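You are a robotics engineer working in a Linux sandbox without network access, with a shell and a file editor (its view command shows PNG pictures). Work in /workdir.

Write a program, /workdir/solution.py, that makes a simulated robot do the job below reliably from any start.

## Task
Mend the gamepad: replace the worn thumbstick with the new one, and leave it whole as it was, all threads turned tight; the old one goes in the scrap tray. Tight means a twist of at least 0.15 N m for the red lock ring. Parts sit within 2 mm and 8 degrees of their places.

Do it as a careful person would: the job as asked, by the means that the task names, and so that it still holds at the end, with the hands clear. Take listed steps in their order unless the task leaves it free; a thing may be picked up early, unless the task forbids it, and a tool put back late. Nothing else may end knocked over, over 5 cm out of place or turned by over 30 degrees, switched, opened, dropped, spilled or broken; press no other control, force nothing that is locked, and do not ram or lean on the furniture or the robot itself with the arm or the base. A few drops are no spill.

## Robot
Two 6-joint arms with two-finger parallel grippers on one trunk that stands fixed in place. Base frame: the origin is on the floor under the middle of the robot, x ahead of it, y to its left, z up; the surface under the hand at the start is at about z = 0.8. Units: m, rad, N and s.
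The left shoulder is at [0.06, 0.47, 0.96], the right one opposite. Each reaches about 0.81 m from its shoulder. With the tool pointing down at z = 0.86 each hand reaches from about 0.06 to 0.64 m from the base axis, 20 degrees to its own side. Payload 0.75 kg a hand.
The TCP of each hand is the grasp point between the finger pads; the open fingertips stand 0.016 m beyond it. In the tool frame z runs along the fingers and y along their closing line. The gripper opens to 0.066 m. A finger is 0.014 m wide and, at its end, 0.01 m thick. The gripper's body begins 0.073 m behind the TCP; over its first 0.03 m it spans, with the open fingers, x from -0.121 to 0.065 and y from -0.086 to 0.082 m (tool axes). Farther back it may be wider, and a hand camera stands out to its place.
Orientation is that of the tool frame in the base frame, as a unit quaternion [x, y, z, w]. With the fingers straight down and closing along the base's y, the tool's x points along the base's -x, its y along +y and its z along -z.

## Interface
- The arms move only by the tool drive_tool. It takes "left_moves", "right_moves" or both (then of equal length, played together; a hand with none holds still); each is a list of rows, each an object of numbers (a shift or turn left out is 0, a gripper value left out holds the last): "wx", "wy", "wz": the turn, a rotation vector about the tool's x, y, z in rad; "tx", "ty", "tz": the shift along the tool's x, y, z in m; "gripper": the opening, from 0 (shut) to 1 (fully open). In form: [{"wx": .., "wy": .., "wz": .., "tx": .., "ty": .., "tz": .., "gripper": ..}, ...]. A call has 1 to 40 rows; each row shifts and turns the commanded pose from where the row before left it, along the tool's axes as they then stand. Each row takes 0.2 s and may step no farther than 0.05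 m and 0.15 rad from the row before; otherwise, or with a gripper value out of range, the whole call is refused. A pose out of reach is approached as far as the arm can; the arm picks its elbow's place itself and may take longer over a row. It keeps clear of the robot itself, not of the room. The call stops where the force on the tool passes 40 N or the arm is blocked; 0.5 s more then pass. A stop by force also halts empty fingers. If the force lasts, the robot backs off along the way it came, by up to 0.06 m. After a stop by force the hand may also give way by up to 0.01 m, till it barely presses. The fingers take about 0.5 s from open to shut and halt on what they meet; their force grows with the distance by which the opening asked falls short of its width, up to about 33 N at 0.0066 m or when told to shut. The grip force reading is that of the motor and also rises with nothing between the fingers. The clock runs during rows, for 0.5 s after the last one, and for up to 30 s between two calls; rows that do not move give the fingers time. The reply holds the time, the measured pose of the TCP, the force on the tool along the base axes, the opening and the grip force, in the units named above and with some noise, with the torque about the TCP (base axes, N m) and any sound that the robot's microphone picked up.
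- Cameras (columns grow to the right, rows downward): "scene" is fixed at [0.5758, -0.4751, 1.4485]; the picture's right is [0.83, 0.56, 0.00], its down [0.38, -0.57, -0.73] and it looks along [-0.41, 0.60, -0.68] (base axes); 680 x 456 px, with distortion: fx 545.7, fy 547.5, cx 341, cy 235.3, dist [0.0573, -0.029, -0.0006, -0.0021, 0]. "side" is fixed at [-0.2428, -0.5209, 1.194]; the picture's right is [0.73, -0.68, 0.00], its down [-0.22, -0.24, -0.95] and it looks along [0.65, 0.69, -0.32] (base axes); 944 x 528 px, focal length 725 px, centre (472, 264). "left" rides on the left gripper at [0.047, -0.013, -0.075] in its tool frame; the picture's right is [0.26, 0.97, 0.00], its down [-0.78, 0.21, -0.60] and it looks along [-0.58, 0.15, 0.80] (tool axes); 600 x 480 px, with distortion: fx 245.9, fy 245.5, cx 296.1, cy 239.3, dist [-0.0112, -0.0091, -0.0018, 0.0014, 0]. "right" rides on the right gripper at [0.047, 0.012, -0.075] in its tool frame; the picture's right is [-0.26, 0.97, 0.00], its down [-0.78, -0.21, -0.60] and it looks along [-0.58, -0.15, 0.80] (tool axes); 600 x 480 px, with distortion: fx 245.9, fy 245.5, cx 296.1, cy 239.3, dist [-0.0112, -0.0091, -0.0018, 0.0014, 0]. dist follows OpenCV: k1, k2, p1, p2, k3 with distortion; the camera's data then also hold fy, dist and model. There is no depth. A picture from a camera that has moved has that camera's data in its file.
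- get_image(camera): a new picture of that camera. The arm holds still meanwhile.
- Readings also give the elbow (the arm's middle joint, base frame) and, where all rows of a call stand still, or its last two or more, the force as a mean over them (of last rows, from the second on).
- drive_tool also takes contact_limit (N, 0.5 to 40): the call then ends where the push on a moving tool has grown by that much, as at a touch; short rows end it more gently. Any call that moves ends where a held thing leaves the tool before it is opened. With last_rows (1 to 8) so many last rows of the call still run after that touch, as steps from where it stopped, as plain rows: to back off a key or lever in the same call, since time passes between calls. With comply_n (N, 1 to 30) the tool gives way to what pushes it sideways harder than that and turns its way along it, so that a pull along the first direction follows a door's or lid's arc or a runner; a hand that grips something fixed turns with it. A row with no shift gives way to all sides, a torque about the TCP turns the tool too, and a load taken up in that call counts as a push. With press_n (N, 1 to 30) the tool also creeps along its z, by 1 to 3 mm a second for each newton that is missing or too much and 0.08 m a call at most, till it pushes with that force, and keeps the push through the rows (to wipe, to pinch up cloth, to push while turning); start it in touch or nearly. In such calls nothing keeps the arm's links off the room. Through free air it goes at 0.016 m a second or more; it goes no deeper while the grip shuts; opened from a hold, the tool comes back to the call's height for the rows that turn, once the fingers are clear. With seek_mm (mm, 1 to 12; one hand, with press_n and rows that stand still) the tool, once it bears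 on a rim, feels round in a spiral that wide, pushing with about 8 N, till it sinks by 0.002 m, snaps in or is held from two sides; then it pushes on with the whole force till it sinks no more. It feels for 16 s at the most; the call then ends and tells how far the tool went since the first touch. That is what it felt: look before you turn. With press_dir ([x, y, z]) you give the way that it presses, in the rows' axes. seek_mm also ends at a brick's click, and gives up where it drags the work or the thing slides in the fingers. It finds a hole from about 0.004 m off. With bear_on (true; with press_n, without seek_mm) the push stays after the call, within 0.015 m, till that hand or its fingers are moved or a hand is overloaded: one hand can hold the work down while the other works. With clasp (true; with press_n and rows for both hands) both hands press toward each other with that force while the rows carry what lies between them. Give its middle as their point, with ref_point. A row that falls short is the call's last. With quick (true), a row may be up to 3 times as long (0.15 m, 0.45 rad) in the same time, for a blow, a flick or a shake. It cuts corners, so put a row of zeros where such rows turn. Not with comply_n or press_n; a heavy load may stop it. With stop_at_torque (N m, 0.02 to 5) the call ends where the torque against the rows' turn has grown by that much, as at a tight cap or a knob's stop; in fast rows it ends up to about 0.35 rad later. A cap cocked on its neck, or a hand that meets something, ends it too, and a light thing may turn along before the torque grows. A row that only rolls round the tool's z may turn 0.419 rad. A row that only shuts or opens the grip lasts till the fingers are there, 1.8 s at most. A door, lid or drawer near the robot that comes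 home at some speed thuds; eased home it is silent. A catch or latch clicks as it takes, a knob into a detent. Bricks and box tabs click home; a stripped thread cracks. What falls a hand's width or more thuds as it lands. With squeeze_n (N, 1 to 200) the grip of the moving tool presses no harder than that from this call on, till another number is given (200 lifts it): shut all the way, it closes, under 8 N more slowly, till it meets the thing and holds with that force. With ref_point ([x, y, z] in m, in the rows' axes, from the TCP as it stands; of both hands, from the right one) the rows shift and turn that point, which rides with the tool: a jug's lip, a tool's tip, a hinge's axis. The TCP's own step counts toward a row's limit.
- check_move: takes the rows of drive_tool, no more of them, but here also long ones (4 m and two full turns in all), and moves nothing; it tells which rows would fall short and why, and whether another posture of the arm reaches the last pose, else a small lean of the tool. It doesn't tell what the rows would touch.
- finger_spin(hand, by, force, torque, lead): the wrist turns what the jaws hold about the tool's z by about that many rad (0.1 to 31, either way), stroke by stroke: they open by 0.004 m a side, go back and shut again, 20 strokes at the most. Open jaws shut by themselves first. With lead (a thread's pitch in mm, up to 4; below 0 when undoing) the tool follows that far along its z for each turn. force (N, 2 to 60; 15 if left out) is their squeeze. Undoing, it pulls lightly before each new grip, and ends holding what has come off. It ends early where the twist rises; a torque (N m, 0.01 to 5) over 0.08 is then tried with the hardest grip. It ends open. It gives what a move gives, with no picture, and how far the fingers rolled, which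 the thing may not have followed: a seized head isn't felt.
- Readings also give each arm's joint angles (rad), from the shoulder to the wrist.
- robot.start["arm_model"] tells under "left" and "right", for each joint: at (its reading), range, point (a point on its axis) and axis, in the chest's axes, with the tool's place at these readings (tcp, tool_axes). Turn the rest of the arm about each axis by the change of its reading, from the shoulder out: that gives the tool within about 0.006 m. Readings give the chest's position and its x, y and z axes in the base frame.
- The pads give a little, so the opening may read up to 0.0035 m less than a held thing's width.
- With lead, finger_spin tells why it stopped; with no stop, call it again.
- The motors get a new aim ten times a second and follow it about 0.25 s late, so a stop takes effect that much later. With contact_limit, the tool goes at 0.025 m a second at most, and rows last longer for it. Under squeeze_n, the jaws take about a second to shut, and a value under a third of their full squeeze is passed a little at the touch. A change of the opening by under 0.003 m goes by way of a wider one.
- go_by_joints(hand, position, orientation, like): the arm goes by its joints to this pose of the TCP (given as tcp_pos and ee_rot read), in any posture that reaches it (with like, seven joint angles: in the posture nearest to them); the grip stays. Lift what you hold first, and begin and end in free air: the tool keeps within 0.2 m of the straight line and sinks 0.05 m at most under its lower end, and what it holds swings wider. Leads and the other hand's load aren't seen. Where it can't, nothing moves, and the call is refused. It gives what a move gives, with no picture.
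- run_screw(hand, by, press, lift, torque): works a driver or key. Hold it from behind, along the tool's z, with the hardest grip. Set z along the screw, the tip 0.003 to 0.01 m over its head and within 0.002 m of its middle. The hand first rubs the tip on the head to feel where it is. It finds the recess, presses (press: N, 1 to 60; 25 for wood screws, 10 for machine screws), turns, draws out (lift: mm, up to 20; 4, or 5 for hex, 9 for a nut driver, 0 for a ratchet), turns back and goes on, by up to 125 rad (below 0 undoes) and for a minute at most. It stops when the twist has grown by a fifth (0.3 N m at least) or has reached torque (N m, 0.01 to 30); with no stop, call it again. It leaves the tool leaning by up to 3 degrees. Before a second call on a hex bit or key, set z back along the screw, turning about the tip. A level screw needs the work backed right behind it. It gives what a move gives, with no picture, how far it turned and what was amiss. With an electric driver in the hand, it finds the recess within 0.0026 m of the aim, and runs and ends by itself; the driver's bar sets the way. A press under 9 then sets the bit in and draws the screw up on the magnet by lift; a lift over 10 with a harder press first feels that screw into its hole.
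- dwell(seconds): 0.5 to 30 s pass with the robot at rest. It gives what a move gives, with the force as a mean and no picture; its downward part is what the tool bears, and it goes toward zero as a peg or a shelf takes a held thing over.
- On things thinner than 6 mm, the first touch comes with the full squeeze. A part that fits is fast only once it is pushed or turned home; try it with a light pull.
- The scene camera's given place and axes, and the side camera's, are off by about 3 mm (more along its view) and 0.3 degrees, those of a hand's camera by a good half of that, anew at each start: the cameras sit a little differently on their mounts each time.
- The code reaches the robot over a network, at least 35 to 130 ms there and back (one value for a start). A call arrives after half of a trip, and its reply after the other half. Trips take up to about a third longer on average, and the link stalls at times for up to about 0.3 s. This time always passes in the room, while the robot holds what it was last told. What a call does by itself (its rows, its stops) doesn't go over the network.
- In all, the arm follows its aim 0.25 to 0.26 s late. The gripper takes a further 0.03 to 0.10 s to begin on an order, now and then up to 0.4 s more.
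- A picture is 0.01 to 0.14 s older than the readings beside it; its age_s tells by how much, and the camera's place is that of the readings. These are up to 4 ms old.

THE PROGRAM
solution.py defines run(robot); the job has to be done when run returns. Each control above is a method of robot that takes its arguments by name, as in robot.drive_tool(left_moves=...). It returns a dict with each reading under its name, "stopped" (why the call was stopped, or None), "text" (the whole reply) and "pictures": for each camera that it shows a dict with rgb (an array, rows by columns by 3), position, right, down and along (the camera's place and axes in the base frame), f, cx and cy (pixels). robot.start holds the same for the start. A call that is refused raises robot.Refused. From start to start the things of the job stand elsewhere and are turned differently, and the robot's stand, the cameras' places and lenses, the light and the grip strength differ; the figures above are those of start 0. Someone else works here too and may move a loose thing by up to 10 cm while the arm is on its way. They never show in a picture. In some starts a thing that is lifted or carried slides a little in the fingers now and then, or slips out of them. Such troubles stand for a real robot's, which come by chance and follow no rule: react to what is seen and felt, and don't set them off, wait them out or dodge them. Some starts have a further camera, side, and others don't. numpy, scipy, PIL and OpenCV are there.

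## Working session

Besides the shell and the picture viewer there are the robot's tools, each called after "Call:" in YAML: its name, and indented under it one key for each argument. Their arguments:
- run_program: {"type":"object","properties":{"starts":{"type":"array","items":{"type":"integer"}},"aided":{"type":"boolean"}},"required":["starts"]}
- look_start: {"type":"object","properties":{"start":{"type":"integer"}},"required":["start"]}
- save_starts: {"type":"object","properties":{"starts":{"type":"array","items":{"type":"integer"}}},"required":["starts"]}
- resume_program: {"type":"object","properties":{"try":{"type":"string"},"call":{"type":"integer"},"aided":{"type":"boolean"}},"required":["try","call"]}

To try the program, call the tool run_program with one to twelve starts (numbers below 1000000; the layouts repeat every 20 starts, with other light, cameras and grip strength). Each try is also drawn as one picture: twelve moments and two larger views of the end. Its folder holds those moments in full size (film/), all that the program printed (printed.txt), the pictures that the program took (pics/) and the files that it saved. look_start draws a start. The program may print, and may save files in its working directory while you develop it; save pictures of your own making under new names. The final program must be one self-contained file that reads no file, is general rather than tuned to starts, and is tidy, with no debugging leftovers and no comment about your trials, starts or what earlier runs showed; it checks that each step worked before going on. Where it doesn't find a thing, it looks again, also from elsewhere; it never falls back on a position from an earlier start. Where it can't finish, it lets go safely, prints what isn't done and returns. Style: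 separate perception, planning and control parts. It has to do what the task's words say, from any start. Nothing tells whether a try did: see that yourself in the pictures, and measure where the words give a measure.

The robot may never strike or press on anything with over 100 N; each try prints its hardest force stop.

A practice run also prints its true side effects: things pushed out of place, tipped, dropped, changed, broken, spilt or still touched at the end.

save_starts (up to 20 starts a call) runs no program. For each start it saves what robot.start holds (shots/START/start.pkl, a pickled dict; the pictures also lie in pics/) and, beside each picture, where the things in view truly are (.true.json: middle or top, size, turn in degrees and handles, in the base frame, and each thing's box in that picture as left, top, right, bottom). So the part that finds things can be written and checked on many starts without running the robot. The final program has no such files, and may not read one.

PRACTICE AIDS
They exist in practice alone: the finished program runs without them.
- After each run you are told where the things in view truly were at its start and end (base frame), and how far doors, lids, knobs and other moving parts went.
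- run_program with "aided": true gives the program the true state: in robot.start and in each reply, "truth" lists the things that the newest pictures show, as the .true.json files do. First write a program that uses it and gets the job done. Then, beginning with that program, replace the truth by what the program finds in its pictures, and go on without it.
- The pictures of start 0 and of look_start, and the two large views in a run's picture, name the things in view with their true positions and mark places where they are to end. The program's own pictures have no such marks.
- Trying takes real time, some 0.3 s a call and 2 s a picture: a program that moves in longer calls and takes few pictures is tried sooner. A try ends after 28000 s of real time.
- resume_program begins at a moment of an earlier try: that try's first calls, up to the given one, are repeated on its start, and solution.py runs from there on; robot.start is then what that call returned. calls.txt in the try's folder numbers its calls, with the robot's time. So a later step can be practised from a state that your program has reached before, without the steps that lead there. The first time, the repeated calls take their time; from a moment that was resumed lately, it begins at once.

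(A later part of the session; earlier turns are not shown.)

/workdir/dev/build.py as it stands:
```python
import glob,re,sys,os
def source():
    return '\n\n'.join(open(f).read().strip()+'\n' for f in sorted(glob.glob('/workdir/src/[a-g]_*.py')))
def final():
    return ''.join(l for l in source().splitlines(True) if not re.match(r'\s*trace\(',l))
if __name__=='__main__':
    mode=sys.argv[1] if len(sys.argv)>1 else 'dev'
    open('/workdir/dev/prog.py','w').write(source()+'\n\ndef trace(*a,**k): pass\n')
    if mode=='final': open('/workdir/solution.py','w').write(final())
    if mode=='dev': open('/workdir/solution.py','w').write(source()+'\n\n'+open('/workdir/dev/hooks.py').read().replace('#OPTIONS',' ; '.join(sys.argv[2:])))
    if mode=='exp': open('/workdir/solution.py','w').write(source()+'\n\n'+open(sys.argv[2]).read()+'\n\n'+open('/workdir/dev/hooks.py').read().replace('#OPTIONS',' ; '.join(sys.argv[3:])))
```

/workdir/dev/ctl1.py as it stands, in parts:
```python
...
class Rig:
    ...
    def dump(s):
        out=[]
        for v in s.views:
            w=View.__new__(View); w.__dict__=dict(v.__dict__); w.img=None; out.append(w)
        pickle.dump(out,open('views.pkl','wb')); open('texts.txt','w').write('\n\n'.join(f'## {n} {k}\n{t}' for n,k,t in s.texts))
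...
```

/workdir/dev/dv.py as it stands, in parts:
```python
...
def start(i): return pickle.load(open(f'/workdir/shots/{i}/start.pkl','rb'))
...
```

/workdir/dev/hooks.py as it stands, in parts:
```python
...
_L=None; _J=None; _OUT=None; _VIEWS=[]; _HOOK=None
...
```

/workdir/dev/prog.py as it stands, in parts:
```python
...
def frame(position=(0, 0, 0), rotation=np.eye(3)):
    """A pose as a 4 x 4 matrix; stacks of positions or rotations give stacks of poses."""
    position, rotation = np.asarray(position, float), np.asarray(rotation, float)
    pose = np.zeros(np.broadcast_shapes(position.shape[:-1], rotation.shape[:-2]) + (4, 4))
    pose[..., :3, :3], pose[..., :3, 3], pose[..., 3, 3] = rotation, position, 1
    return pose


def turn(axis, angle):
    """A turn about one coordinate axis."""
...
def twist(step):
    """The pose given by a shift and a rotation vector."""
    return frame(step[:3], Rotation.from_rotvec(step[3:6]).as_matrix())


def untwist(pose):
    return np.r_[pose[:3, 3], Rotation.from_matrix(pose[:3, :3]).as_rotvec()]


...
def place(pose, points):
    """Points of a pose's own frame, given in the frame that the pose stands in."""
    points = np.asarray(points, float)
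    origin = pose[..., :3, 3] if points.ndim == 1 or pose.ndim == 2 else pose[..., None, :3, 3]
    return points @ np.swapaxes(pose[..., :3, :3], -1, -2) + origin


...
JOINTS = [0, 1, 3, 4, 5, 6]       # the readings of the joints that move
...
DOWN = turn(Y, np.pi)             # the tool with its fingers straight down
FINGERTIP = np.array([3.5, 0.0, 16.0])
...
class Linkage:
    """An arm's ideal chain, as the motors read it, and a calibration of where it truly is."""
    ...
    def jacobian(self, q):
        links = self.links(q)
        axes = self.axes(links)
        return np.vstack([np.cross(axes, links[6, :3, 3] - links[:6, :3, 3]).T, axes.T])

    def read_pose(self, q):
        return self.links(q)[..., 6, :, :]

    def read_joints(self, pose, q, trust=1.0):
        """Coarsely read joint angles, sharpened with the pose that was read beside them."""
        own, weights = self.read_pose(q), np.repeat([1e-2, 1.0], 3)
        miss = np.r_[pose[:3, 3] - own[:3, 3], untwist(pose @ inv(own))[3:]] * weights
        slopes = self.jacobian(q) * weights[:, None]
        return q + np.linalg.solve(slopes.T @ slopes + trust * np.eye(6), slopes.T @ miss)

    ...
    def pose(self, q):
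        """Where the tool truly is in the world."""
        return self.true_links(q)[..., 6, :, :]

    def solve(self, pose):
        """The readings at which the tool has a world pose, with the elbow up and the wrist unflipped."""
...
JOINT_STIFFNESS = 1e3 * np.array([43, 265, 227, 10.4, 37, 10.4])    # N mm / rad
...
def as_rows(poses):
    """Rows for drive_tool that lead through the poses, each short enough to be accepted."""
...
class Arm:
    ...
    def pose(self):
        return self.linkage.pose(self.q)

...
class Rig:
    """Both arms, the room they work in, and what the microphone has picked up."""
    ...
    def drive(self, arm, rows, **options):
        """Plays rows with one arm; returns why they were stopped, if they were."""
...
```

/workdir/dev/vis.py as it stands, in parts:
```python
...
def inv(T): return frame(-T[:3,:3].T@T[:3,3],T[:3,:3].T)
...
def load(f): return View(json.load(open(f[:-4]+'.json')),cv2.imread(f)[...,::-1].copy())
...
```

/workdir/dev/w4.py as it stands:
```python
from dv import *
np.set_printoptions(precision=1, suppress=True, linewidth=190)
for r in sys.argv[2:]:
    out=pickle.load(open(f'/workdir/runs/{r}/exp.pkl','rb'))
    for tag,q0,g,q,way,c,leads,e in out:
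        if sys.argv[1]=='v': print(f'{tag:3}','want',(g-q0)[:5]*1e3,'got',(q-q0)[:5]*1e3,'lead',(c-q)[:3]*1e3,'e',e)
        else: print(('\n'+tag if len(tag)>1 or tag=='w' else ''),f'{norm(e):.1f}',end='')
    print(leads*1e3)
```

```bash
cd /workdir/dev; python w4.py s 028_start4 028_start1;  python w4.py v 028_start4 | head -75
```

```text
in 3.6
A0 0.9 0.8 0.2
A0 1.9 0.7 0.8 0.4 0.4 0.4 0.3
A0 2.7 1.2 1.2 1.1 0.9 0.4 0.9
A0 1.6 0.7 0.2
A0 0.4 0.3
A0 1.9 1.2 1.2 1.2 0.5 0.4 1.0
A0 1.7 0.7 0.4 0.2
w 0.5
B0 2.7 1.5 0.6 0.7 0.5 0.6 0.6
B0 0.9 0.9 0.3
B0 2.5 0.4 0.4 1.0 1.7 1.8 0.9
B0 1.6 3.3 3.4 3.2 0.7 1.5 1.6
B0 1.1 2.1 0.3 0.3 0.2
B0 0.9 2.0 0.4 0.4 0.4 0.5 0.8
B0 2.1 1.7 1.1 0.9 0.7 0.8 0.8
w 0.6
C0 1.1 0.7 0.6 0.5 0.5 0.6 1.5
C0 2.1 1.2 1.1 1.3 0.9 0.4 1.0
C0 2.6 2.3 1.1 1.0 0.4 1.2 1.3
C0 2.2 1.1 1.1 0.9 0.4 1.1 0.2
C0 1.6 0.6 0.1
C0 2.5 2.1 1.0 0.5 0.2
C0 1.6 1.0 1.3 0.5 0.5 0.4 1.0
w 0.8
D0 2.0 1.4 1.8 1.5 0.7 1.1 0.4
D0 1.2 1.0 0.8 0.8 1.0 1.0 1.1
D0 2.8 1.2 1.4 1.2 0.9 1.0 0.9
D0 2.2 1.4 1.1 0.8 1.4 1.1 0.5
D0 1.4 0.9 0.8 0.6 0.6 0.6 1.5
D0 1.8 1.9 1.6 3.1 1.7 1.3 0.6
D0 1.5 1.1 1.1 1.0 0.8 0.3
w 0.3[[ -3.6 -18.2  -3.6  -0.2  -5.   -6.4]
 [  1.2   5.8   9.5   5.4  -1.6  -0.9]]

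in 3.4
A0 0.6 0.8 0.7 0.5 0.4 0.6 0.7
A0 1.1 1.2 2.1 2.9 0.7 0.5 1.5
A0 0.5 0.3 0.7 0.7 0.7 0.5 2.4
A0 1.9 2.2 2.0 0.9 1.6 1.1 0.8
A0 1.5 1.3 0.3
A0 1.5 3.2 2.3 2.1 1.6 1.8 1.2
A0 1.6 0.6 0.5 0.4 0.5 0.3 0.3
w 0.2
B0 0.9 0.7 0.9 2.1 1.4 1.6 1.0
B0 1.7 1.0 0.7 0.9 0.8 1.0 0.8
B0 2.1 1.7 1.3 0.9 1.2 1.3 1.7
B0 1.2 2.0 1.9 1.9 1.8 1.6 1.1
B0 1.5 1.4 1.3 0.4 0.6 1.5 1.0
B0 2.3 0.8 0.8 0.7 0.5 0.5 1.0
B0 1.4 0.7 0.6 0.7 0.9 0.9 0.5
w 0.6
C0 1.8 0.6 0.5 1.1 0.9 0.7 0.3
C0 1.5 0.3
C0 2.0 1.1 1.1 0.7 0.4 0.6 0.9
C0 1.9 1.4 0.5 1.9 0.4 0.4 1.9
C0 1.4 1.9 0.9 1.5 1.0 1.5 1.1
C0 2.1 0.9 0.8 1.0 1.9 1.8 1.0
C0 1.9 0.7 1.0 1.2 2.4 1.5 1.6
w 1.3
D0 1.5 1.1 1.4 0.8 1.1 1.1 1.5
D0 2.8 0.8 1.7 0.4 1.1 0.7 1.0
D0 1.6 1.6 1.3 1.8 2.3 2.1 2.1
D0 1.6 1.1 1.1 0.8 0.7 1.2 1.3
D0 1.0 0.9 0.3 0.4 0.5 0.4 1.0
D0 1.2 1.0 1.5 0.9 0.4 0.2
D0 2.3 1.7 2.0 1.9 2.0 1.4 1.9
w 1.7[[ -3.2 -20.4 -12.3  -4.6   3.3  -3.4]
 [  4.1   8.8   4.8   1.3  -1.2   3.6]]
in  want [ -25.6  281.4   91.8    0.1 -390.2] got [ -30.7  277.5   88.     2.2 -387.7] lead [ 2.7  4.8 -1.2] e [2.1 0.6 2.9]
A0  want [  5.    2.7 -12.5  -2.1  14.9] got [  4.7   1.7 -12.6  -4.7  14.4] lead [ 3.3  4.  -2.9] e [0.7 0.3 0.5]
A   want [1.6 0.8 0.6 0.  0. ] got [ 1.5 -0.7  1.1 -0.1 -3.2] lead [3.2 2.6 9.1] e [ 0.4 -0.4  0.6]
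A   want [0.1 0.  1.9 0.  0. ] got [-0.2  0.3  2.   0.6 -0.5] lead [ 2.  -8.5 13. ] e [ 0.  -0.1 -0.1]
A0  want [  3.7  11.6 -11.6   2.1   2.8] got [ 7.1  6.4 -3.7  0.   0. ] lead [ -0.2   8.7 -10.9] e [-1.8  0.5  0.2]
A   want [-2.3  3.9 -5.7  0.   0. ] got [-1.7  1.1 -1.2  0.  -2.8] lead [ -0.5   8.8 -10.5] e [-0.6  0.3  0. ]
A   want [-0.6  1.5 -2.3  0.   0. ] got [ 0.2  1.2 -4.  -0.   1. ] lead [-0.6  7.7 -6.6] e [-0.1 -0.5  0.6]
A   want [-0.7  0.8  0.8  0.   0. ] got [ 0.2  0.7  1.3  0.1 -1. ] lead [-0.9  4.3 10.8] e [-0.3 -0.3 -0.1]
A   want [-0.9 -0.4  0.4  0.   0. ] got [0. 0. 0. 0. 0.] lead [ -1.  -12.5   6.9] e [-0.3 -0.3 -0.1]
A   want [-0.9 -0.4  0.4  0.   0. ] got [ 0.  -0.4  0.3  0.   0.3] lead [ -1.5 -12.1   6.6] e [-0.4 -0.3 -0. ]
A   want [-0.9  0.1 -0.1  0.   0. ] got [-1.8 -0.1  0.4  0.5 -0.2] lead [-0.2 -5.   0.9] e [ 0.1  0.3 -0.1]
A0  want [-32.5   4.4  22.6   1.6 -23.5] got [-32.7   3.6  29.9   3.2 -24.4] lead [-0.5  8.4  5.7] e [-1.6  1.4 -1.7]
A   want [-0.4  0.4 -6.6  0.   0. ] got [-0.1  0.2 -9.2  0.7  0.3] lead [-0.2 -0.2 -4.9] e [ 0.3 -0.8  0.8]
A   want [-0.6  0.4  2.3  0.   0. ] got [-2.4  0.2  3.  -1.   1.8] lead [ 1.6 -0.5  9.3] e [ 0.4  1.1 -0.1]
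A   want [ 2.2  1.1 -2.1  0.   0. ] got [-0.   0.1 -0.8 -0.  -0.1] lead [ 3.7  9.  -7.5] e [0.5 0.9 0.1]
A   want [ 2.2  1.  -1.3  0.   0. ] got [ 0.4  0.1 -0.2  0.1 -2.3] lead [ 4.4  9.1 -7.9] e [0.8 0.4 0.1]
A   want [ 1.8 -0.1  0.7  0.   0. ] got [ 1.5 -0.3  1.6 -0.2  0.3] lead [ 3.8 -7.5  6.4] e [-0.1  0.3 -0.2]
A   want [ 0.4  0.3 -1.1  0.   0. ] got [ 0.3  0.1 -1.1  2.4 -3.3] lead [ 2.4 -0.8 -7.3] e [ 0.2 -0.9  0.1]
A0  want [ 52.  -19.2  10.7  -3.7  12.7] got [ 52.8 -24.1  14.6  -5.4  14. ] lead [  2.8 -15.1   5.8] e [-0.7  0.9  1.2]
A   want [ 0.   5.5 -4.9  0.   0. ] got [ 0.1  6.5 -4.7  0.  -2.8] lead [ 1.3  8.  -7.5] e [ 0.3 -0.4 -0.5]
A   want [-0.1 -2.3  2.1  0.   0. ] got [-0.  -2.6  2.8 -0.1 -1.7] lead [  1.1 -17.2   7. ] e [ 0.1 -0.1 -0. ]
A0  want [  9.  -10.9  54.6   1.8 -41.3] got [  9.2 -13.   58.   -0.  -46.7] lead [  3.  -15.3   4. ] e [ 0.4  0.  -0. ]
A   want [ 0.7 -0.5  0.7  0.   0. ] got [ 0.1 -0.1  0.2  0.1  0.1] lead [  3.1 -10.2   4.4] e [ 0.3  0.  -0. ]
A0  want [-18.2  24.6 -67.1   1.8  46.4] got [-13.8  22.1 -66.1  -0.1  47.6] lead [-5.1 11.  -8.4] e [-1.5 -0.7  0.9]
A   want [-3.5  3.1 -1.9  0.   0. ] got [-3.8  5.9 -6.4  0.2 -0. ] lead [-2.5  7.  -3.4] e [ 0.9 -0.9  0. ]
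A   want [ 0.2 -2.7  4.5  0.   0. ] got [-0.6 -0.5  4.6 -0.1 -3.2] lead [  1.6 -18.6   5.5] e [ 0.6 -0.1 -1.1]
A   want [ 0.8 -3.8  2.4  0.   0. ] got [ 0.  -0.8  1.3  0.  -0.3] lead [  3.3 -20.5   6.7] e [ 0.4  0.1 -1.1]
A   want [ 0.8 -3.2  1.4  0.   0. ] got [ 1.7 -4.2  3.1  0.  -1.4] lead [  1.5 -17.9   4.4] e [-0.5 -0.2  0. ]
A   want [-1.   0.4 -0.6  0.   0. ] got [-1.9  0.1 -0.9  0.7 -0.5] lead [-1.7  0.6 -3.4] e [0.4 0.  0.2]
A   want [0.6 0.1 0.7 0.  0. ] got [-0.4 -0.5  4.2 -0.2 -2.9] lead [ 3.  -3.7  0. ] e [ 0.1  0.7 -0.8]
A0  want [-32.7 -10.6   9.4   1.2   4.1] got [-31.  -13.3   8.6   1.4   3.6] lead [ -3.9 -15.9   6. ] e [-0.2 -0.9  1.4]
A   want [-1.6  2.3  1.2  0.   0. ] got [-2.   0.5  5.8 -0.8 -4.2] lead [-2.7 10.2  1.1] e [-0.   0.6 -0.5]
A   want [ 0.8 -0.2 -1.3  0.   0. ] got [ 0.1 -0.  -0.6  1.  -0. ] lead [ 3.2 -6.8 -6.3] e [-0.   0.3 -0.3]
A   want [ 0.3 -0.2 -0.7  0.   0. ] got [-0.5 -0.6 -0.3  1.7 -0.8] lead [ 1.9 -5.8 -4.7] e [ 0.1 -0.   0.1]
w   want [0. 0. 0. 0. 0.] got [ 0.2 -0.1 -0.9  0.1  1. ] lead [-0.2  0.1  0.9] e [ 0.1 -0.2  0.4]
B0  want [  7.8  48.  -91.   -2.2  47.3] got [  6.3  43.5 -79.9   0.1  44. ] lead [  4.7  13.8 -17.1] e [-1.4  2.  -1.1]
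B   want [ 0.6  2.9 -8.5  0.   0. ] got [ 0.1  0.4 -1.  -0.1 -4.8] lead [  2.3  12.5 -14.9] e [-0.5  1.  -0.9]
B   want [ 0.6  0.2 -3.6  0.   0. ] got [ 0.3  0.1 -4.5 -0.1 -0.9] lead [ 2.1  1.  -9.6] e [ 0.5 -0.2  0.3]
B   want [ 0.4 -0.3  1.6  0.   0. ] got [-0.1 -0.1 -0.2 -0.   0. ] lead [ 1.8 -6.7  3.6] e [ 0.5 -0.2  0.4]
B   want [ 0.6 -0.2  1.7  0.   0. ] got [ 0.1 -0.5  1.5  0.  -1.7] lead [ 2.  -5.   2.6] e [ 0.4 -0.2  0.2]
B   want [ 0.4 -0.6  1.6  0.   0. ] got [-0.4 -0.5  0.3  0.2 -0.2] lead [  2.1 -10.1   3.4] e [ 0.5 -0.1  0.3]
B   want [ 0.7 -0.2  1.4  0.   0. ] got [ 0.4  0.3  2.7 -0.2 -2.7] lead [ 2.1 -5.4  1.1] e [ 0.2 -0.  -0.6]
B0  want [ -1.5  -8.2  42.3  -2.1 -25.8] got [ -2.3  -9.6  42.8  -3.8 -25.7] lead [ -2.1 -15.8   2.3] e [0.5 0.6 0.5]
B   want [ 1.6  1.4 -0.6  0.   0. ] got [ 0.1  0.4  0.2 -0.1 -3.1] lead [ 3.9 11.9 -8.3] e [0.9 0.1 0.3]
B   want [ 1.6 -0.4  1.6  0.   0. ] got [ 1.1 -0.   0.5  0.1  0.9] lead [ 3.3 -8.1  2.2] e [0.3 0.  0.1]
B0  want [ 29.7 -27.8  18.9   1.7  10.9] got [ 33.  -21.   14.1   0.1  10. ] lead [  0.8 -23.3   7.5] e [-0.1 -1.7 -1.8]
B   want [-2.5 -7.2  5.5  0.   0. ] got [-2.3 -7.3  6.9  0.3 -1.6] lead [ -1.2 -17.9   2.3] e [-0.2 -0.  -0.4]
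B   want [-0.4 -0.7 -0.2  0.   0. ] got [-0.1 -0.4 -0.   0.6 -1.7] lead [ -0.5 -13.2  -4.9] e [-0.  -0.4 -0.2]
B   want [-0.6 -1.1  1.2  0.   0. ] got [-0.6 -3.1  1.2 -0.1 -1.4] lead [ -0.3 -15.5   2.6] e [ 0.3 -0.3  0.9]
B   want [0.1 1.4 1.1 0.  0. ] got [ 0.2  5.3  0.5 -0.  -0.6] lead [0.  7.1 2.8] e [-0.  -0.1 -1.7]
B   want [-0.2 -4.2  1.   0.   0. ] got [-1.  -0.5 -0.2  0.6 -5.1] lead [  0.9 -19.9   3.3] e [ 1.  -0.8 -1.3]
B   want [ 0.6 -6.1  5.2  0.   0. ] got [ 0.5 -5.   2.5  0.1 -0.5] lead [  0.8 -18.8   5. ] e [ 0.6 -0.6  0.3]
B0  want [-1.6  1.5  9.1  0.1 -0.8] got [-2.4  1.9 13.5  0.1 -4.5] lead [-1.5  9.7  0.5] e [-0.1  0.7 -1.4]
B   want [ 0.9 -2.2 -1.4  0.   0. ] got [  0.4  -0.1 -12.1  -0.2   3.1] lead [  1.4 -19.9   1. ] e [ 1.9 -1.8  2.1]
B   want [ 0.6 -0.7  8.3  0.   0. ] got [-0.  -0.2 -0.   0.   0.1] lead [  1.3 -14.6   9.5] e [ 1.9 -1.8  2.2]
B   want [ 0.6 -0.4  8.3  0.   0. ] got [-0.1 -0.5  0.6 -0.   1. ] lead [  1.4 -11.   11.8] e [ 1.7 -1.5  2.2]
B   want [0.7 0.5 6.9 0.  0. ] got [ 0.2  0.4  8.7 -0.7 -1. ] lead [1.3 2.1 5.4] e [ 0.1  0.5 -0.4]
B   want [ 0.8 -0.3 -1.1  0.   0. ] got [-0.3 -0.2 -6.   0.7  5.1] lead [ 2.  -9.1 -1.7] e [ 0.6 -0.2  1.4]
B   want [0.8 2.4 1.  0.  0. ] got [-0.7  6.1 -0.3  0.3  3.4] lead [2.3 4.8 7.2] e [ 0.1  0.8 -1.3]
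B0  want [-23.9   7.  -30.8  -0.1  14.8] got [-23.2  10.3 -33.6  -0.9  21.1] lead [-2.5  4.4 -2.5] e [-0.6  0.4 -0.8]
B   want [-0.3 -0.3 -2.2  0.   0. ] got [-0.1 -0.1 -8.6  0.8  3.9] lead [ -0.3 -11.    4. ] e [ 0.6 -1.   1.7]
B   want [-0.5  1.6  3.4  0.   0. ] got [-0.2 -0.   5.3 -0.6 -1.4] lead [-0.6  6.2  4.2] e [-0.2  0.2  0.2]
B   want [-0.   1.  -0.9  0.   0. ] got [-0.2  0.1 -0.5  0.9 -0.1] lead [0.3 5.9 0.3] e [-0.1 -0.   0.3]
B   want [-0.2  0.8 -0.3  0.   0. ] got [ 0.   0.2  0.  -0.  -0.1] lead [-0.2  3.7  1.9] e [-0.1 -0.   0.2]
B0  want [ 19.3 -20.8  22.6  -0.3  -7.3] got [ 19.9 -21.1  21.4   1.   -8.5] lead [  1.9 -19.7   7.5] e [ 0.1 -0.8  0.5]
B   want [-1.  -0.2  2.1  0.   0. ] got [-0.5 -0.5  8.6  0.3 -5.1] lead [-1.2 -8.9 -1.1] e [-0.8  0.5 -1.7]
B   want [-0.7 -2.1 -2.5  0.   0. ] got [-0.1 -2.5 -1.3  0.2 -0.7] lead [ -0.9 -18.   -0.4] e [-0.4 -0.  -0.2]
B   want [-0.7  0.1 -0.7  0.   0. ] got [ 0.1 -0.1 -0.2  0.   0. ] lead [-1.1 -5.3  0.4] e [-0.4 -0.1 -0.1]
B   want [-0.8  0.2 -0.5  0.   0. ] got [-0.  -0.1 -0.4 -0.   0.1] lead [-1.2 -4.3  1. ] e [-0.3 -0.2  0.1]
B   want [-0.8  0.3 -0.1  0.   0. ] got [-0.2 -0.1  0.1 -0.1 -1.9] lead [-1.1 -2.1  1.1] e [ 0.  -0.5  0.1]
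B   want [-0.6 -0.5  1.3  0.   0. ] got [-1.5 -1.2  0.1  0.4  1.5] lead [  0.7 -11.6   3.6] e [0.3 0.2 0.7]
B0  want [ -13.6   58.3 -113.9   -2.    62. ] got [ -17.2   56.7 -110.    -0.6   64.1] lead [ 1.5  8.3 -4.8] e [ 0.1  2.1 -0.3]
B   want [ 3.1  2.7 -5.6  0.   0. ] got [ 0.   3.5 -4.9  0.   2.1] lead [ 4.   5.1 -2.1] e [ 0.6  1.5 -0.6]
B   want [ 3.1  0.2 -2.4  0.   0. ] got [ 1.4 -0.1 -0.8 -0.2  0.5] lead [ 3.5 -4.  -3. ] e [ 0.2  1.  -0.3]
B   want [ 1.7  0.6 -2.   0.   0. ] got [ 0.2  0.1 -0.7  1.1  1.9] lead [ 3.9  0.7 -3.1] e [-0.1  0.9 -0.1]Exception ignored on flushing sys.stdout:
BrokenPipeError: [Errno 32] Broken pipe
```

```bash
cd /workdir/dev; cat > w5.py <<'E'
from dv import *
np.set_printoptions(precision=1, suppress=True, linewidth=190)
r='027_start0'
out=pickle.load(open(f'/workdir/runs/{r}/exp.pkl','rb')); log=pickle.load(open(f'/workdir/runs/{r}/log.pkl','rb'))
L=Linkage(log[0][2],'left')
for (tag,t,c,q),(n,kw,rep) in zip(out,log[1:]):
    raw=np.array(rep['left_joint angles'])[JOINTS]
    P=frame(1e3*np.array(rep['left_tcp_pos']),Rotation.from_quat(rep['left_ee_rot']).as_matrix()); q=L.read_joints(P,raw)
    W=np.r_[rep.get('left_mean force',rep['left_ft_force']),1e3*np.array(rep['left_torque'])]
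    d=-L.jacobian(q).T@W/JOINT_STIFFNESS
    if tag!='out' and (tag!='w' or t<36): print(f'{tag:4}',f'{t:6.1f}',(c[-1]-q)*1e3,'from force',d*1e3,'diff',(c[-1]-q-d)*1e3)
E
python w5.py
```

```text
in      6.4 [  6.3   4.7   7.3   0.1 -11.9   8.3] from force [  1.5   1.8  -2.1   4.4 -18.1   1.9] diff [ 4.8  2.9  9.3 -4.3  6.2  6.4]
step    8.5 [ -2.  -21.2  -6.   -1.2  -6.9  -4.8] from force [ -3.8  -7.9  -2.3 -18.5  12.7  -2.5] diff [  1.8 -13.2  -3.7  17.3 -19.6  -2.2]
w       9.6 [ -2.4 -20.4  -3.4  -0.3  -7.4  -5.1] from force [ -0.3  -6.2  -2.8 -14.6   3.8  -6.4] diff [ -2.1 -14.2  -0.6  14.4 -11.2   1.3]
w      10.7 [ -2.4 -20.   -2.6  -0.2  -7.3  -5.1] from force [ -1.8  -6.2  -2.4 -15.    5.9  -6.5] diff [ -0.6 -13.9  -0.1  14.8 -13.2   1.4]
w      11.9 [ -1.7 -20.   -1.9   0.1  -7.   -4.8] from force [ -1.   -5.8  -1.9 -13.3   7.   -3.6] diff [ -0.7 -14.2   0.1  13.4 -14.   -1.3]
w      13.5 [ -1.6 -19.4  -0.9   0.3  -6.6  -4.8] from force [ -1.6  -4.9  -0.9 -15.7   9.8  -7.5] diff [  0.1 -14.5   0.1  15.9 -16.4   2.7]
w      16.1 [ -1.7 -18.2  -0.1   0.3  -6.1  -4.9] from force [ -1.7  -4.4  -0.6 -13.2   9.3  -4.6] diff [  0.1 -13.7   0.5  13.5 -15.3  -0.2]
w      20.8 [ -1.5 -16.4   0.9   0.4  -6.2  -4.8] from force [-1.3 -3.8  0.3 -8.5 12.3 -6.7] diff [ -0.2 -12.6   0.6   9.  -18.5   1.9]
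step   22.8 [ 4.2  1.7 13.7  4.8 -1.7  0.8] from force [ 5.1  5.5  5.2 18.1  8.1  3.9] diff [ -0.8  -3.8   8.5 -13.3  -9.8  -3. ]
w      23.9 [ 4.4  1.6 12.4  3.8 -1.7  1.1] from force [ 2.8  4.   4.1 12.7  7.3  4.8] diff [ 1.6 -2.4  8.3 -8.9 -9.  -3.7]
w      25.1 [ 4.6  1.7 11.6  3.9 -1.8  1.2] from force [-0.1  4.3  3.7 13.7  4.3  5.9] diff [ 4.8 -2.6  7.9 -9.8 -6.1 -4.7]
w      26.2 [ 4.5  1.5 11.   3.8 -1.6  1.1] from force [-0.7  3.7  2.9  6.9  2.5  4.8] diff [ 5.2 -2.2  8.1 -3.1 -4.2 -3.7]
w      27.9 [ 4.4 -0.1 11.8  3.7 -2.4  1.1] from force [2.3 3.  2.1 9.5 1.1 1. ] diff [ 2.1 -3.1  9.6 -5.8 -3.5  0.1]
w      30.5 [ 4.2 -0.3 10.4  3.6 -1.9  1. ] from force [ 0.2  3.3  2.1 10.2  0.1  4.8] diff [ 4.  -3.6  8.3 -6.6 -2.  -3.8]
w      35.1 [ 3.7 -1.1 10.3  3.6 -3.4  1.5] from force [ 0.8  2.5  1.1 11.  -2.1  3.9] diff [ 2.9 -3.6  9.2 -7.4 -1.3 -2.4]
step   37.1 [ -2.  -22.2  -5.4   2.2  -2.2  -6.4] from force [ 3.6 -5.7 -2.  -5.8  7.1 -2.5] diff [ -5.7 -16.5  -3.3   8.1  -9.3  -3.8]
step   51.5 [ 1.6  1.4 13.5  5.2 -1.6  2.3] from force [-2.7  2.6  0.6  4.5 -3.   3.9] diff [ 4.3 -1.2 12.9  0.7  1.4 -1.6]
A      67.8 [-1.  -9.4  3.3  2.5 -7.7 -3.9] from force [-10.5  -4.   -7.4 -10.1 -16.8   1.8] diff [ 9.5 -5.4 10.6 12.6  9.1 -5.7]
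A      74.3 [ 0.5 -7.2  3.4  3.3 -6.5 -0.4] from force [ 9.2 -0.6  2.6 26.9 10.4  1.9] diff [ -8.8  -6.7   0.8 -23.6 -16.9  -2.2]
A      80.8 [ 0.1 -7.9  4.4  2.7 -2.4 -0.5] from force [-7.1  2.2  7.1 -2.9 22.1  3.9] diff [  7.2 -10.1  -2.7   5.6 -24.5  -4.3]
A      87.2 [-1.2 -6.4 -1.9  0.7 -4.7  1.7] from force [-1.5 -3.6 -4.7  4.3 -7.2  2.8] diff [ 0.4 -2.8  2.8 -3.6  2.5 -1.2]
B      95.6 [-1.2 -7.4  6.7  4.5 -4.5 -3.6] from force [11.1  0.   1.8 28.1 11.3 -1.1] diff [-12.3  -7.4   4.9 -23.6 -15.8  -2.5]
B     103.9 [-2.9 -7.2  4.7  3.9 -5.6 -6.1] from force [ 4.5 -0.9 -0.3 12.7  1.1  0.9] diff [-7.4 -6.3  5.  -8.8 -6.7 -7. ]
B     112.4 [-1.6 -9.2  8.8  4.4 -5.6 -1.4] from force [-1.1  0.4  5.8  6.2 22.  -1.9] diff [ -0.4  -9.7   3.   -1.8 -27.6   0.5]
B     120.7 [ 0.3 -8.2  5.3  0.6 -1.3  1. ] from force [-2.3  0.9  4.3  1.9 14.3  0.9] diff [  2.6  -9.2   1.   -1.3 -15.6   0. ]
C     128.5 [-2.6 -8.4 -4.   1.3  6.6 -2.1] from force [-0.8 -0.6  4.4 10.9 19.1  4.8] diff [ -1.8  -7.8  -8.4  -9.6 -12.6  -6.9]
C     136.2 [-2.6 -3.5  5.4  2.  -2.4 -1.5] from force [ -0.7  -0.4  -4.1   7.4 -14.1   3.8] diff [-1.9 -3.1  9.6 -5.3 11.7 -5.3]
C     143.9 [-2.  -8.4  4.6  3.8 -1.2 -0.8] from force [10.2 -0.6 -0.3  8.   2.9 -1. ] diff [-12.2  -7.8   4.9  -4.2  -4.1   0.1]
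C     151.6 [ 0.4 -8.4  1.7  2.8  1.  -1.6] from force [ 1.6 -1.1  0.5 12.5  9.2  5.7] diff [-1.2 -7.3  1.2 -9.7 -8.2 -7.3]
D     158.5 [-3.2 -7.  -0.6  3.2 -2.1 -7.1] from force [-2.3 -3.  -2.   8.   4.2  5.6] diff [ -0.9  -4.    1.4  -4.8  -6.3 -12.8]
D     165.5 [ -3.3 -11.3   7.2   2.9  -5.4  -3.7] from force [-2.7 -0.6  4.2  3.4 19.9 -1. ] diff [ -0.6 -10.7   3.   -0.5 -25.3  -2.7]
D     172.4 [-1.8 -4.9 -1.6  1.7  1.1 -1.7] from force [ 6.4 -1.  -0.4 18.3  4.2  1.9] diff [ -8.2  -3.9  -1.2 -16.6  -3.1  -3.6]
D     179.1 [  0.6 -10.5   3.1  -0.    5.1   3.6] from force [-4.2  2.1 10.2  4.9 36.6  3.8] diff [  4.8 -12.6  -7.1  -5.  -31.5  -0.2]
```

```bash
cd /workdir; cat > dev/exp3.py <<'E'
def run(robot):
    import pickle
    rig=Rig(robot); arm=rig.left; L=arm.linkage; out=[]
    def go(cmds,tag):
        rows=as_rows(L.read_pose(np.array([arm.command]+list(cmds))))
        rig.drive(arm,rows); arm.command=cmds[-1]
        out.append((tag,_L.last['t'],np.array(cmds),arm.q.copy()))
    P=frame((363,120,905))@turn(Z,np.pi/2)@DOWN
    q0=L.solve(P)
    go([arm.q+(q0-arm.q)*k/15 for k in range(1,16)],'in')
    for j,step,n in ((2,1.5e-3,22),(1,1.5e-3,26),(0,1e-3,14),(4,1.5e-3,14)):
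        for s in (1,-1):
            for k in range(n): go([arm.command+s*step*np.eye(6)[j]],f'j{j}')
    pickle.dump(out,open('exp.pkl','wb'))
E
python dev/build.py exp dev/exp3.py
cat > dev/w6.py <<'E'
from dv import *
np.set_printoptions(precision=1, suppress=True, linewidth=190)
r=sys.argv[1]
out=pickle.load(open(f'/workdir/runs/{r}/exp.pkl','rb')); log=pickle.load(open(f'/workdir/runs/{r}/log.pkl','rb'))
L=Linkage(log[0][2],'left'); c0=out[0][2][-1]
for (tag,t,c,q),(n,kw,rep) in zip(out,log[1:]):
    W=np.r_[rep.get('left_mean force',rep['left_ft_force']),1e3*np.array(rep['left_torque'])]
    d=-L.jacobian(q).T@W/JOINT_STIFFNESS
    j=int(tag[1]) if tag!='in' else 2
    print(tag,f'{(c[-1]-c0)[j]*1e3:.1f}',(q-c0)[[0,1,2,4]]*1e3,d[:3]*1e3)
E
```

```text
(no output)
```

Call:
run_program:
  starts: [4]
  aided: true

```text
start 4: the program ran to its end; ended at 126 s after 153 calls; force stops 0; side effects: none; picture: runs/029_start4/film.png
truly, at the start (base frame, m): new thumbstick middle [0.342, -0.071, 0.82], turned -45.0 degrees; red lock ring middle [0.413, 0.071, 0.835], turned -90.0 degrees; black oval cover middle [0.413, 0.045, 0.837], turned -90.0 degrees; worn thumbstick middle [0.413, 0.071, 0.836], turned -90.0 degrees; pad scrap top [0.382, -0.203, 0.804], turned -90.0 degrees; scrap tray middle [0.382, -0.203, 0.811], turned -90.0 degrees; repair card middle [0.504, -0.16, 0.85], turned -90.0 degrees; spare part block middle [0.375, -0.107, 0.806], turned -90.0 degrees; white gamepad middle [0.417, 0.045, 0.826], turned -90.0 degrees; white trackball middle [0.497, 0.199, 0.818], turned -89.0 degrees; blue parts tray middle [0.497, 0.199, 0.808], turned -89.0 degrees; steel parts dish middle [0.65, -0.18, 0.821], turned -90.0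 degrees; kitchen scale tare button middle [0.614, 0.285, 0.819], slid to -0.0 (shut 0.0, open 0.002); white battery cell middle [0.729, -0.05, 0.807], turned -90.0 degrees
truly, at the end (base frame, m): new thumbstick middle [0.342, -0.071, 0.82], turned -45.0 degrees; red lock ring middle [0.413, 0.071, 0.835], turned -90.0 degrees; black oval cover middle [0.413, 0.045, 0.837], turned -90.0 degrees; worn thumbstick middle [0.413, 0.071, 0.836], turned -90.0 degrees; pad scrap top [0.382, -0.203, 0.804], turned -90.0 degrees; white gamepad middle [0.417, 0.045, 0.826], turned -90.0 degrees; white trackball middle [0.497, 0.199, 0.818], turned -89.0 degrees; blue parts tray middle [0.497, 0.199, 0.808], turned -89.0 degrees; scrap tray middle [0.382, -0.203, 0.811], turned -90.0 degrees; repair card middle [0.504, -0.16, 0.85], turned -90.0 degrees; spare part block middle [0.375, -0.107, 0.806], turned -90.0 degrees; kitchen scale tare button middle [0.614, 0.285, 0.819], slid to -0.0 (shut 0.0, open 0.002); steel parts dish middle [0.65, -0.18, 0.821], turned -90.0 degrees; grey resin ball cup middle [0.72, 0.17, 0.806], turned -90.0 degrees; cell tester key middle [0.738, 0.042, 0.818], slid to -0.0 (shut 0.0, open 0.002); top drawer middle [0.488, -0.02, 0.537], slid to 0.0 (shut 0.0, open 0.315)
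truly, parts that move: kitchen scale tare button slides from 0 (shut) to 2 (open) mm: -0 at the start, -0 to -0 on the way, -0 at the end; cell tester key slides from 0 (shut) to 2 (open) mm: -0 at the start, -0 to -0 on the way, -0 at the end; top drawer slides from 0 (shut) to 315 (open) mm: 0 at the start, 0 to 0 on the way, 0 at the end
calls 153 pics 0 real 172 cpu 4 sim 125.6
```

```bash
cd /workdir/dev; python w6.py 029_start4
```

```text
in 0.0 [ 1.2 -7.9 -8.3  5.1] [0.1 6.1 5.3]
j2 1.5 [ 0.2 -7.  -4.3 -0.4] [-3.6  6.2  6.5]
j2 3.0 [-0.4 -6.2  0.6 -3.2] [-5.   4.6  4.7]
j2 4.5 [-0.4 -6.3  1.7 -4. ] [-2.9  5.4  6.8]
j2 6.0 [ 0.1 -6.6  4.  -5.3] [1.6 4.4 5.7]
j2 7.5 [-0.5 -6.1  7.8 -5.7] [-10.3   2.2   3.7]
j2 9.0 [-0.3 -5.5  7.3 -4.7] [-1.5  0.8 -0.2]
j2 10.5 [-0.3 -5.5  7.7 -4.7] [11.8  4.3  4.2]
j2 12.0 [-0.3 -5.9  8.7 -5.2] [1.9 2.9 4.5]
j2 13.5 [-0.6 -6.3 10.5 -6.6] [-0.5  5.1  6.8]
j2 15.0 [ 0.5 -0.8 10.   0.1] [-0.3  0.1 -6.6]
j2 16.5 [ 0.7 -0.2  9.3  1.7] [0.5 2.  0.7]
j2 18.0 [0.7 0.  9.3 1.6] [-2.7  2.1 -0.6]
j2 19.5 [0.5 0.1 9.5 1.5] [-0.5  2.1  3.9]
j2 21.0 [ 0.3  0.  10.3  1.5] [-1.4  3.2  6.1]
j2 22.5 [ 0.1 -0.8 12.   0.9] [3.4 2.7 5.4]
j2 24.0 [ 0.3 -0.4 11.9  1.9] [4.  2.2 1. ]
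j2 25.5 [ 0.1 -0.6 15.3  1.6] [3.2 3.1 6.6]
j2 27.0 [-0.  -0.  15.6  2.9] [0.3 1.8 5.7]
j2 28.5 [ 0.2  0.1 16.7  4. ] [-1.2  1.2 -0.6]
j2 30.0 [ 0.2 -0.3 17.7  3.4] [-1.7  4.4  6.4]
j2 31.5 [ 0.2 -0.3 18.1  3.4] [3.6 3.5 6.3]
j2 33.0 [-0.3  0.2 23.3  3.5] [-6.3  2.8  6.6]
j2 31.5 [-0.2 -0.2 24.3  2.9] [-16.3   4.4   7.9]
j2 30.0 [-0.2 -0.2 24.3  2.9] [-6.8 -2.9 -3.8]
j2 28.5 [-0.4  0.2 23.7  4.2] [ 1.6 -2.5 -8.7]
j2 27.0 [-0.5  0.3 23.3  4.2] [-1.5 -1.6 -8.2]
j2 25.5 [-0.3  0.5 22.5  5.2] [-5.9 -2.6 -8.8]
j2 24.0 [-0.3  0.5 22.5  2.1] [-3.9  0.6  2.2]
j2 22.5 [-0.5  0.4 22.7  1.4] [-6.1 -2.  -5.1]
j2 21.0 [-0.3  0.4 22.3  1.3] [-3.5 -1.4 -3.6]
j2 19.5 [-0.4  0.3 22.1  1.4] [-11.5  -2.6  -4.8]
j2 18.0 [-0.3  0.5 21.2  1.7] [  3.5  -4.  -10.3]
j2 16.5 [-0.5  1.1 17.8  1.3] [  3.5  -3.8 -10.2]
j2 15.0 [-0.7  1.2 17.3  1.1] [ 1.3 -1.9 -3.9]
j2 13.5 [-0.8  1.1 16.8  1.2] [ -4.   -4.5 -10.8]
j2 12.0 [-0.6  0.6 14.5  2. ] [ -3.9  -3.  -11.4]
j2 10.5 [-0.3  0.9 13.   2.4] [-6.  -2.7 -9. ]
j2 9.0 [-0.6  0.6 12.6  1.7] [ -0.1  -4.5 -12. ]
j2 7.5 [-0.1  0.9  9.6  1.9] [-12.   -4.6 -12.8]
j2 6.0 [-0.1  1.   9.2  1.8] [ -2.5  -3.1 -10.2]
j2 4.5 [-0.1  1.   8.8  1.8] [ 2.2 -2.7 -9.5]
j2 3.0 [-0.5  1.5  3.8  4.4] [  8.4  -4.1 -10.8]
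j2 1.5 [-0.5  1.5  3.4  4.3] [ 6.  -2.4 -9. ]
j2 0.0 [-0.8  1.2  3.4  3.6] [ 12.4  -3.7 -10.7]
j1 1.5 [-0.7  1.4  2.8  4. ] [-4.2 -2.9 -9.6]
j1 3.0 [-0.7  1.7  1.8  4.9] [ -5.4  -3.6 -10.8]
j1 4.5 [-1.   1.8  1.7  4.8] [-0.5 -1.2 -5.3]
j1 6.0 [-0.9  1.4  2.1  3.9] [-5.1 -1.6 -9.5]
j1 7.5 [-0.9  1.9  1.1  3.6] [-0.8  0.6 -6.8]
j1 9.0 [-1.   2.5  1.5 -1.4] [7.9 2.4 0.1]
j1 10.5 [-1.1  2.8  1.4 -1.6] [-5.   3.   0.7]
j1 12.0 [-0.4  6.3  0.3  3.6] [ 4.9 -0.8 -9.7]
j1 13.5 [-0.9  7.  -0.1  3.9] [-7.8 -1.  -8.5]
j1 15.0 [-0.9  7.4  0.   3.7] [-3.5  2.2 -0.3]
j1 16.5 [-1.   7.4  1.2 -1.7] [2.1 4.4 2.6]
j1 18.0 [-0.8  9.2  0.8 -1.6] [-7.1  1.2 -4. ]
j1 19.5 [-0.9 12.5  0.2 -1.1] [-6.8 -1.  -7.1]
j1 21.0 [-0.9 12.6  0.2 -1.2] [-13.1   1.6  -5. ]
j1 22.5 [-0.7 17.   0.2  0.2] [ 3.7 -0.4 -8. ]
j1 24.0 [-0.7 17.2  0.3  0.1] [-1.8 -0.3 -5.3]
j1 25.5 [-0.7 17.7  0.4 -0.3] [11.4  1.4 -2.4]
j1 27.0 [-0.7 17.9  0.5 -0.4] [ 8.4  2.8 -1.6]
j1 28.5 [-0.5 22.8  0.5 -0.8] [-1.   0.6 -6. ]
j1 30.0 [-0.5 23.1  0.5 -1.5] [0.2 4.9 4.5]
j1 31.5 [-0.7 22.8  3.8 -3.7] [1.4 4.1 6.9]
j1 33.0 [-0.7 23.2  3.8 -5.2] [1.7 6.1 6. ]
j1 34.5 [-0.7 23.4  4.2 -5.3] [-3.3  3.7  2.6]
j1 36.0 [-0.4 22.6  5.5 -5.6] [5.5 5.3 5.6]
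j1 37.5 [-0.4 24.8  5.2 -5.7] [3.  5.1 1.6]
j1 39.0 [-0.4 26.8  5.2 -5.6] [-7.4  1.8 -1.3]
j1 37.5 [-0.7 27.   5.2 -5. ] [ 6.   1.7 -0.2]
j1 36.0 [-0.7 27.1  5.3 -5.1] [-1.7  0.6 -0.7]
j1 34.5 [-0.8 27.2  5.5 -5.2] [-12.4   2.   -0.7]
j1 33.0 [-0.7 26.6  6.3 -1.5] [ 4.9 -2.2 -8.6]
j1 31.5 [-1.  27.1  5.5 -0.3] [-6.7 -1.  -7.9]
j1 30.0 [-1.1 27.2  5.   2.5] [ 0.3 -1.3 -3.3]
j1 28.5 [-0.7 27.3  4.7 -0.9] [-2.5  0.  -1.3]
j1 27.0 [-1.1 27.4  4.6 -1. ] [-1.4 -0.6 -3.1]
j1 25.5 [-1.  27.4  4.6 -1. ] [-2.8 -5.7 -9. ]
j1 24.0 [-1.5 27.3  4.4  0.5] [ 6.5 -1.4 -1.1]
j1 22.5 [-1.5 27.2  4.2  0.5] [-0.5 -5.5 -7.6]
j1 21.0 [-1.5 27.   3.9  1.8] [ 3.4 -4.3 -7.6]
j1 19.5 [-1.4 27.4 -2.3  6.5] [ -4.7  -5.4 -10.5]
j1 18.0 [-1.4 27.2 -2.2  3.8] [ 0.5 -2.7  2.7]
j1 16.5 [-1.3 27.5 -3.1  4.5] [ 6.1 -2.8 -0.7]
j1 15.0 [-1.7 27.1 -2.9  3.9] [ 4.  -3.   2.2]
j1 13.5 [-1.7 26.9 -2.9  4. ] [-3.4 -3.3  1.3]
j1 12.0 [-1.2 26.5 -2.8  6.3] [-1.6 -3.7 -4.3]
j1 10.5 [-0.4 26.1 -2.9  5.9] [ 9.4 -2.8 -0.6]
j1 9.0 [ 1.  25.8 -3.   7.4] [ 0.  -5.2 -3.3]
j1 7.5 [ 0.8 24.9 -3.4  1.2] [-5.6 -3.4  9.3]
j1 6.0 [ 0.9 24.7 -3.3  1.4] [ 6.2 -2.9  6.8]
j1 4.5 [ 0.9 24.3 -3.3  1.7] [ 4.1 -2.9  4.5]
j1 3.0 [ 1.1 23.3 -3.7  4.6] [-10.2  -4.9   2.3]
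j1 1.5 [ 0.8 23.  -3.8  7.4] [-6.4 -5.4 -1.2]
j1 0.0 [ 0.3 22.5 -4.1  6.9] [-5.2 -4.   5.1]
j0 1.0 [-1.2 21.3 -3.6  6.4] [ 5.2 -4.2  5.2]
j0 2.0 [-1.4 20.9 -3.6  6.1] [-3.8 -1.8  7. ]
j0 3.0 [-1.3 20.8 -3.8  6.2] [ 2.8 -2.8  7. ]
j0 4.0 [-1.2 20.  -3.4  5.6] [ 3.3 -4.   4.5]
j0 5.0 [-1.8 19.7 -3.5  1.8] [ 0.2 -0.7 10.5]
j0 6.0 [-0.4 19.  -3.   1.1] [ 4.3 -0.7 11.6]
j0 7.0 [ 1.3 18.  -2.1  1.3] [-1.9 -1.1  9.6]
j0 8.0 [ 4.1 17.9 -2.3  0.4] [-2.8 -0.5  8.7]
j0 9.0 [ 5.1 17.2 -2.  -0. ] [ 0.9 -3.4  7.6]
j0 10.0 [ 6.2 16.7 -1.4 -0.4] [ 0.5 -1.4  8.4]
j0 11.0 [ 7.7 16.6 -1.5 -0.9] [-8.2 -1.4  8.2]
j0 12.0 [ 7.9 16.2 -1.4 -0.6] [-2.6 -2.3  6.5]
j0 13.0 [ 9.5 15.4 -1.1  0.8] [-1.9 -2.8  4.9]
j0 14.0 [ 9.8 15.1 -1.2  1. ] [-3.1 -2.5  5.9]
j0 13.0 [ 9.8 14.9 -1.2  1.1] [ 8.5 -2.5  4.5]
j0 12.0 [ 9.8 14.2 -0.6  0.3] [ 2.7 -2.1  4.8]
j0 11.0 [10.1 14.1 -0.8  0.3] [-2.8 -3.1  3.3]
j0 10.0 [10.  14.  -1.2  0.4] [-0.8 -2.7  2.9]
j0 9.0 [10.  13.8 -1.3  0.5] [ 2.2 -0.5  6. ]
j0 8.0 [ 9.9 13.6 -1.3  0.7] [2.7 0.3 7.5]
j0 7.0 [ 9.9 13.4 -1.4  0.8] [-0.1 -1.   7.5]
j0 6.0 [ 9.6 13.  -1.   0. ] [-1.5  0.2 11.9]
j0 5.0 [ 6.9 12.9 -0.4 -2.6] [ 0.7  0.6 11.7]
j0 4.0 [ 4.9 12.5  2.  -3.1] [ 2.6 -1.9 10.5]
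j0 3.0 [ 4.9 12.3  2.3 -3. ] [ 1.5 -0.2  9.6]
j0 2.0 [ 3.2 12.3  2.3 -3. ] [-6.4 -0.  10.6]
j0 1.0 [ 2.9 12.1  2.5 -2.9] [-0.5 -0.6  9.6]
j0 0.0 [ 2.9 12.   2.5 -2.8] [ 4.9 -0.8  8.5]
j4 1.5 [ 2.8 11.4  3.   3. ] [-6.2 -3.7  1. ]
j4 3.0 [ 2.4 10.8  3.6 -0.2] [ 7.4 -0.8  8.3]
j4 4.5 [ 2.4 10.6  3.6 -0.1] [-6.7 -0.7  7.2]
j4 6.0 [ 2.5 10.6  3.1  6.9] [-8.1 -4.5 -5.1]
j4 7.5 [ 2.7 10.3  2.8  7.1] [ 1.3 -2.6 -2.9]
j4 9.0 [ 2.5 10.2  2.6  7.1] [-0.6 -1.1  4.5]
j4 10.5 [ 2.5 10.1  2.5  7.3] [ 1.1 -1.2  3.3]
j4 12.0 [ 2.9  9.8  2.6 11. ] [-2.7 -4.4 -5. ]
j4 13.5 [ 2.4  9.3  2.3 10.4] [-4.  -0.8  2. ]
j4 15.0 [ 2.6  9.2  2.1 10.5] [-1.1 -3.8 -1. ]
j4 16.5 [ 2.4  8.9  2.3 10.7] [-4.5 -0.2  6.4]
j4 18.0 [ 2.9  8.8  2.1 12.8] [-0.3 -2.8  1.4]
j4 19.5 [ 2.9  8.8  2.1 12.8] [3.3 0.6 6.5]
j4 21.0 [ 2.8  8.5  2.2 13. ] [ 2.3 -1.6  4.5]
j4 19.5 [ 2.8  8.5  2.2 13. ] [ 1.2 -1.1  3.8]
j4 18.0 [ 2.5  8.5  1.8 13.6] [-7.5 -1.8  2.9]
j4 16.5 [ 2.2  8.2  1.9 13.2] [ 3.7 -2.5  3.2]
j4 15.0 [ 2.2  7.9  2.1 13.5] [ 3.6 -1.3  4.4]
j4 13.5 [ 2.2  7.7  2.1 13.6] [-6.3 -2.9 -3.3]
j4 12.0 [ 2.2  7.7  1.7 13.6] [ 8.4 -3.3 -2.8]
j4 10.5 [ 1.7  7.5  1.6 10.2] [ 1.5  1.6 10.2]
j4 9.0 [ 2.2  7.2  1.8 10.5] [-1.2 -0.8  2.6]
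j4 7.5 [2.2 6.7 2.4 9.7] [ 1.7 -3.  -4.9]
j4 6.0 [2.3 6.4 2.4 9. ] [-18.7  -0.5   4.8]
j4 4.5 [2.3 6.4 2.4 9. ] [ 7.4 -2.2 -4.3]
j4 3.0 [2.1 6.9 1.9 4.1] [ 3.4 -1.1  3.7]
j4 1.5 [2.3 6.8 1.7 4.1] [-0.8 -2.8 -4. ]
j4 0.0 [2.4 6.4 2.  2.8] [ 1.2 -2.7 -4.2]
```

```bash
cd /workdir; cat > dev/exp4.py <<'E'
def run(robot):
    import pickle
    rig=Rig(robot); out=[]
    rng=np.random.default_rng(int(robot.start['left_tcp_pos'][0]*1e4))
    arm=rig.left; L=arm.linkage
    neutral=np.array([0,-7.5,2.5,1,-3,-1.5])*1e-3; w=np.array([3,12,8,2,2,2])*1e-3
    def go(cmds,tag,T):
        q0=arm.q
        rig.drive(arm,as_rows(L.read_pose(np.array([arm.command]+cmds)))); arm.command=cmds[-1]
        out.append((tag,q0,cmds[-1],arm.q.copy(),place(arm.pose,FINGERTIP)-place(T,FINGERTIP)))
    def line(pose,tag,pace=8):
        here=arm.pose; step=untwist(inv(here)@pose); count=int(max(norm(step[:3])/pace,norm(step[3:])/0.12))+1
        path=L.solve(np.array([here@twist(step*(k+1)/count) for k in range(count)]))
        go([q+neutral+0.8*w*np.clip((path[-1]-arm.q)/3e-3,-1,1) for q in path],tag,pose)
    def error(pose):
        J=L.jacobian(arm.q); tip=place(arm.pose,FINGERTIP); J3=J[:3,:3]+np.cross(J[3:,:3].T,tip-arm.pose[:3,3]).T
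        return np.r_[np.linalg.solve(J3,place(pose,FINGERTIP)-tip),0,0,0]
    P=frame((363,120,905))@turn(Z,np.pi/2)@DOWN
    line(P,'in',30)
    for k in range(5):
        for name in 'ABCD':
            T=frame(rng.normal(size=3)*(8,8,8))@P
            line(T,name+'0'); wrist=L.solve(T)[3:]+neutral[3:]; integ=0
            for j in range(8):
                e=error(T); integ=integ+e
                lead={'A':np.clip(4*e,-.6*w,.6*w),'B':np.clip(4*e,-.6*w,.6*w),'C':np.clip(2*e,-.85*w,.85*w),'D':np.clip(integ,-w,w)}[name]
                c=arm.q+e+neutral+lead; c[3:]=wrist
                go([c]*(5 if name=='B' else 1),name,T)
    pickle.dump(out,open('exp.pkl','wb'))
E
python dev/build.py exp dev/exp4.py
cat > dev/w7.py <<'E'
from dv import *
np.set_printoptions(precision=2, suppress=True, linewidth=190)
for r in sys.argv[1:]:
    out=pickle.load(open(f'/workdir/runs/{r}/exp.pkl','rb'))
    for name in sorted({o[0][0] for o in out[1:]}):
        E=np.array([o[4] for o in out if o[0][0]==name]).reshape(5,-1,3)
        print(name,'xy',np.sqrt((E[...,:2]**2).sum(-1).mean(0)),'z',np.sqrt((E[...,2]**2).mean(0)))
E
```

```text
(no output)
```

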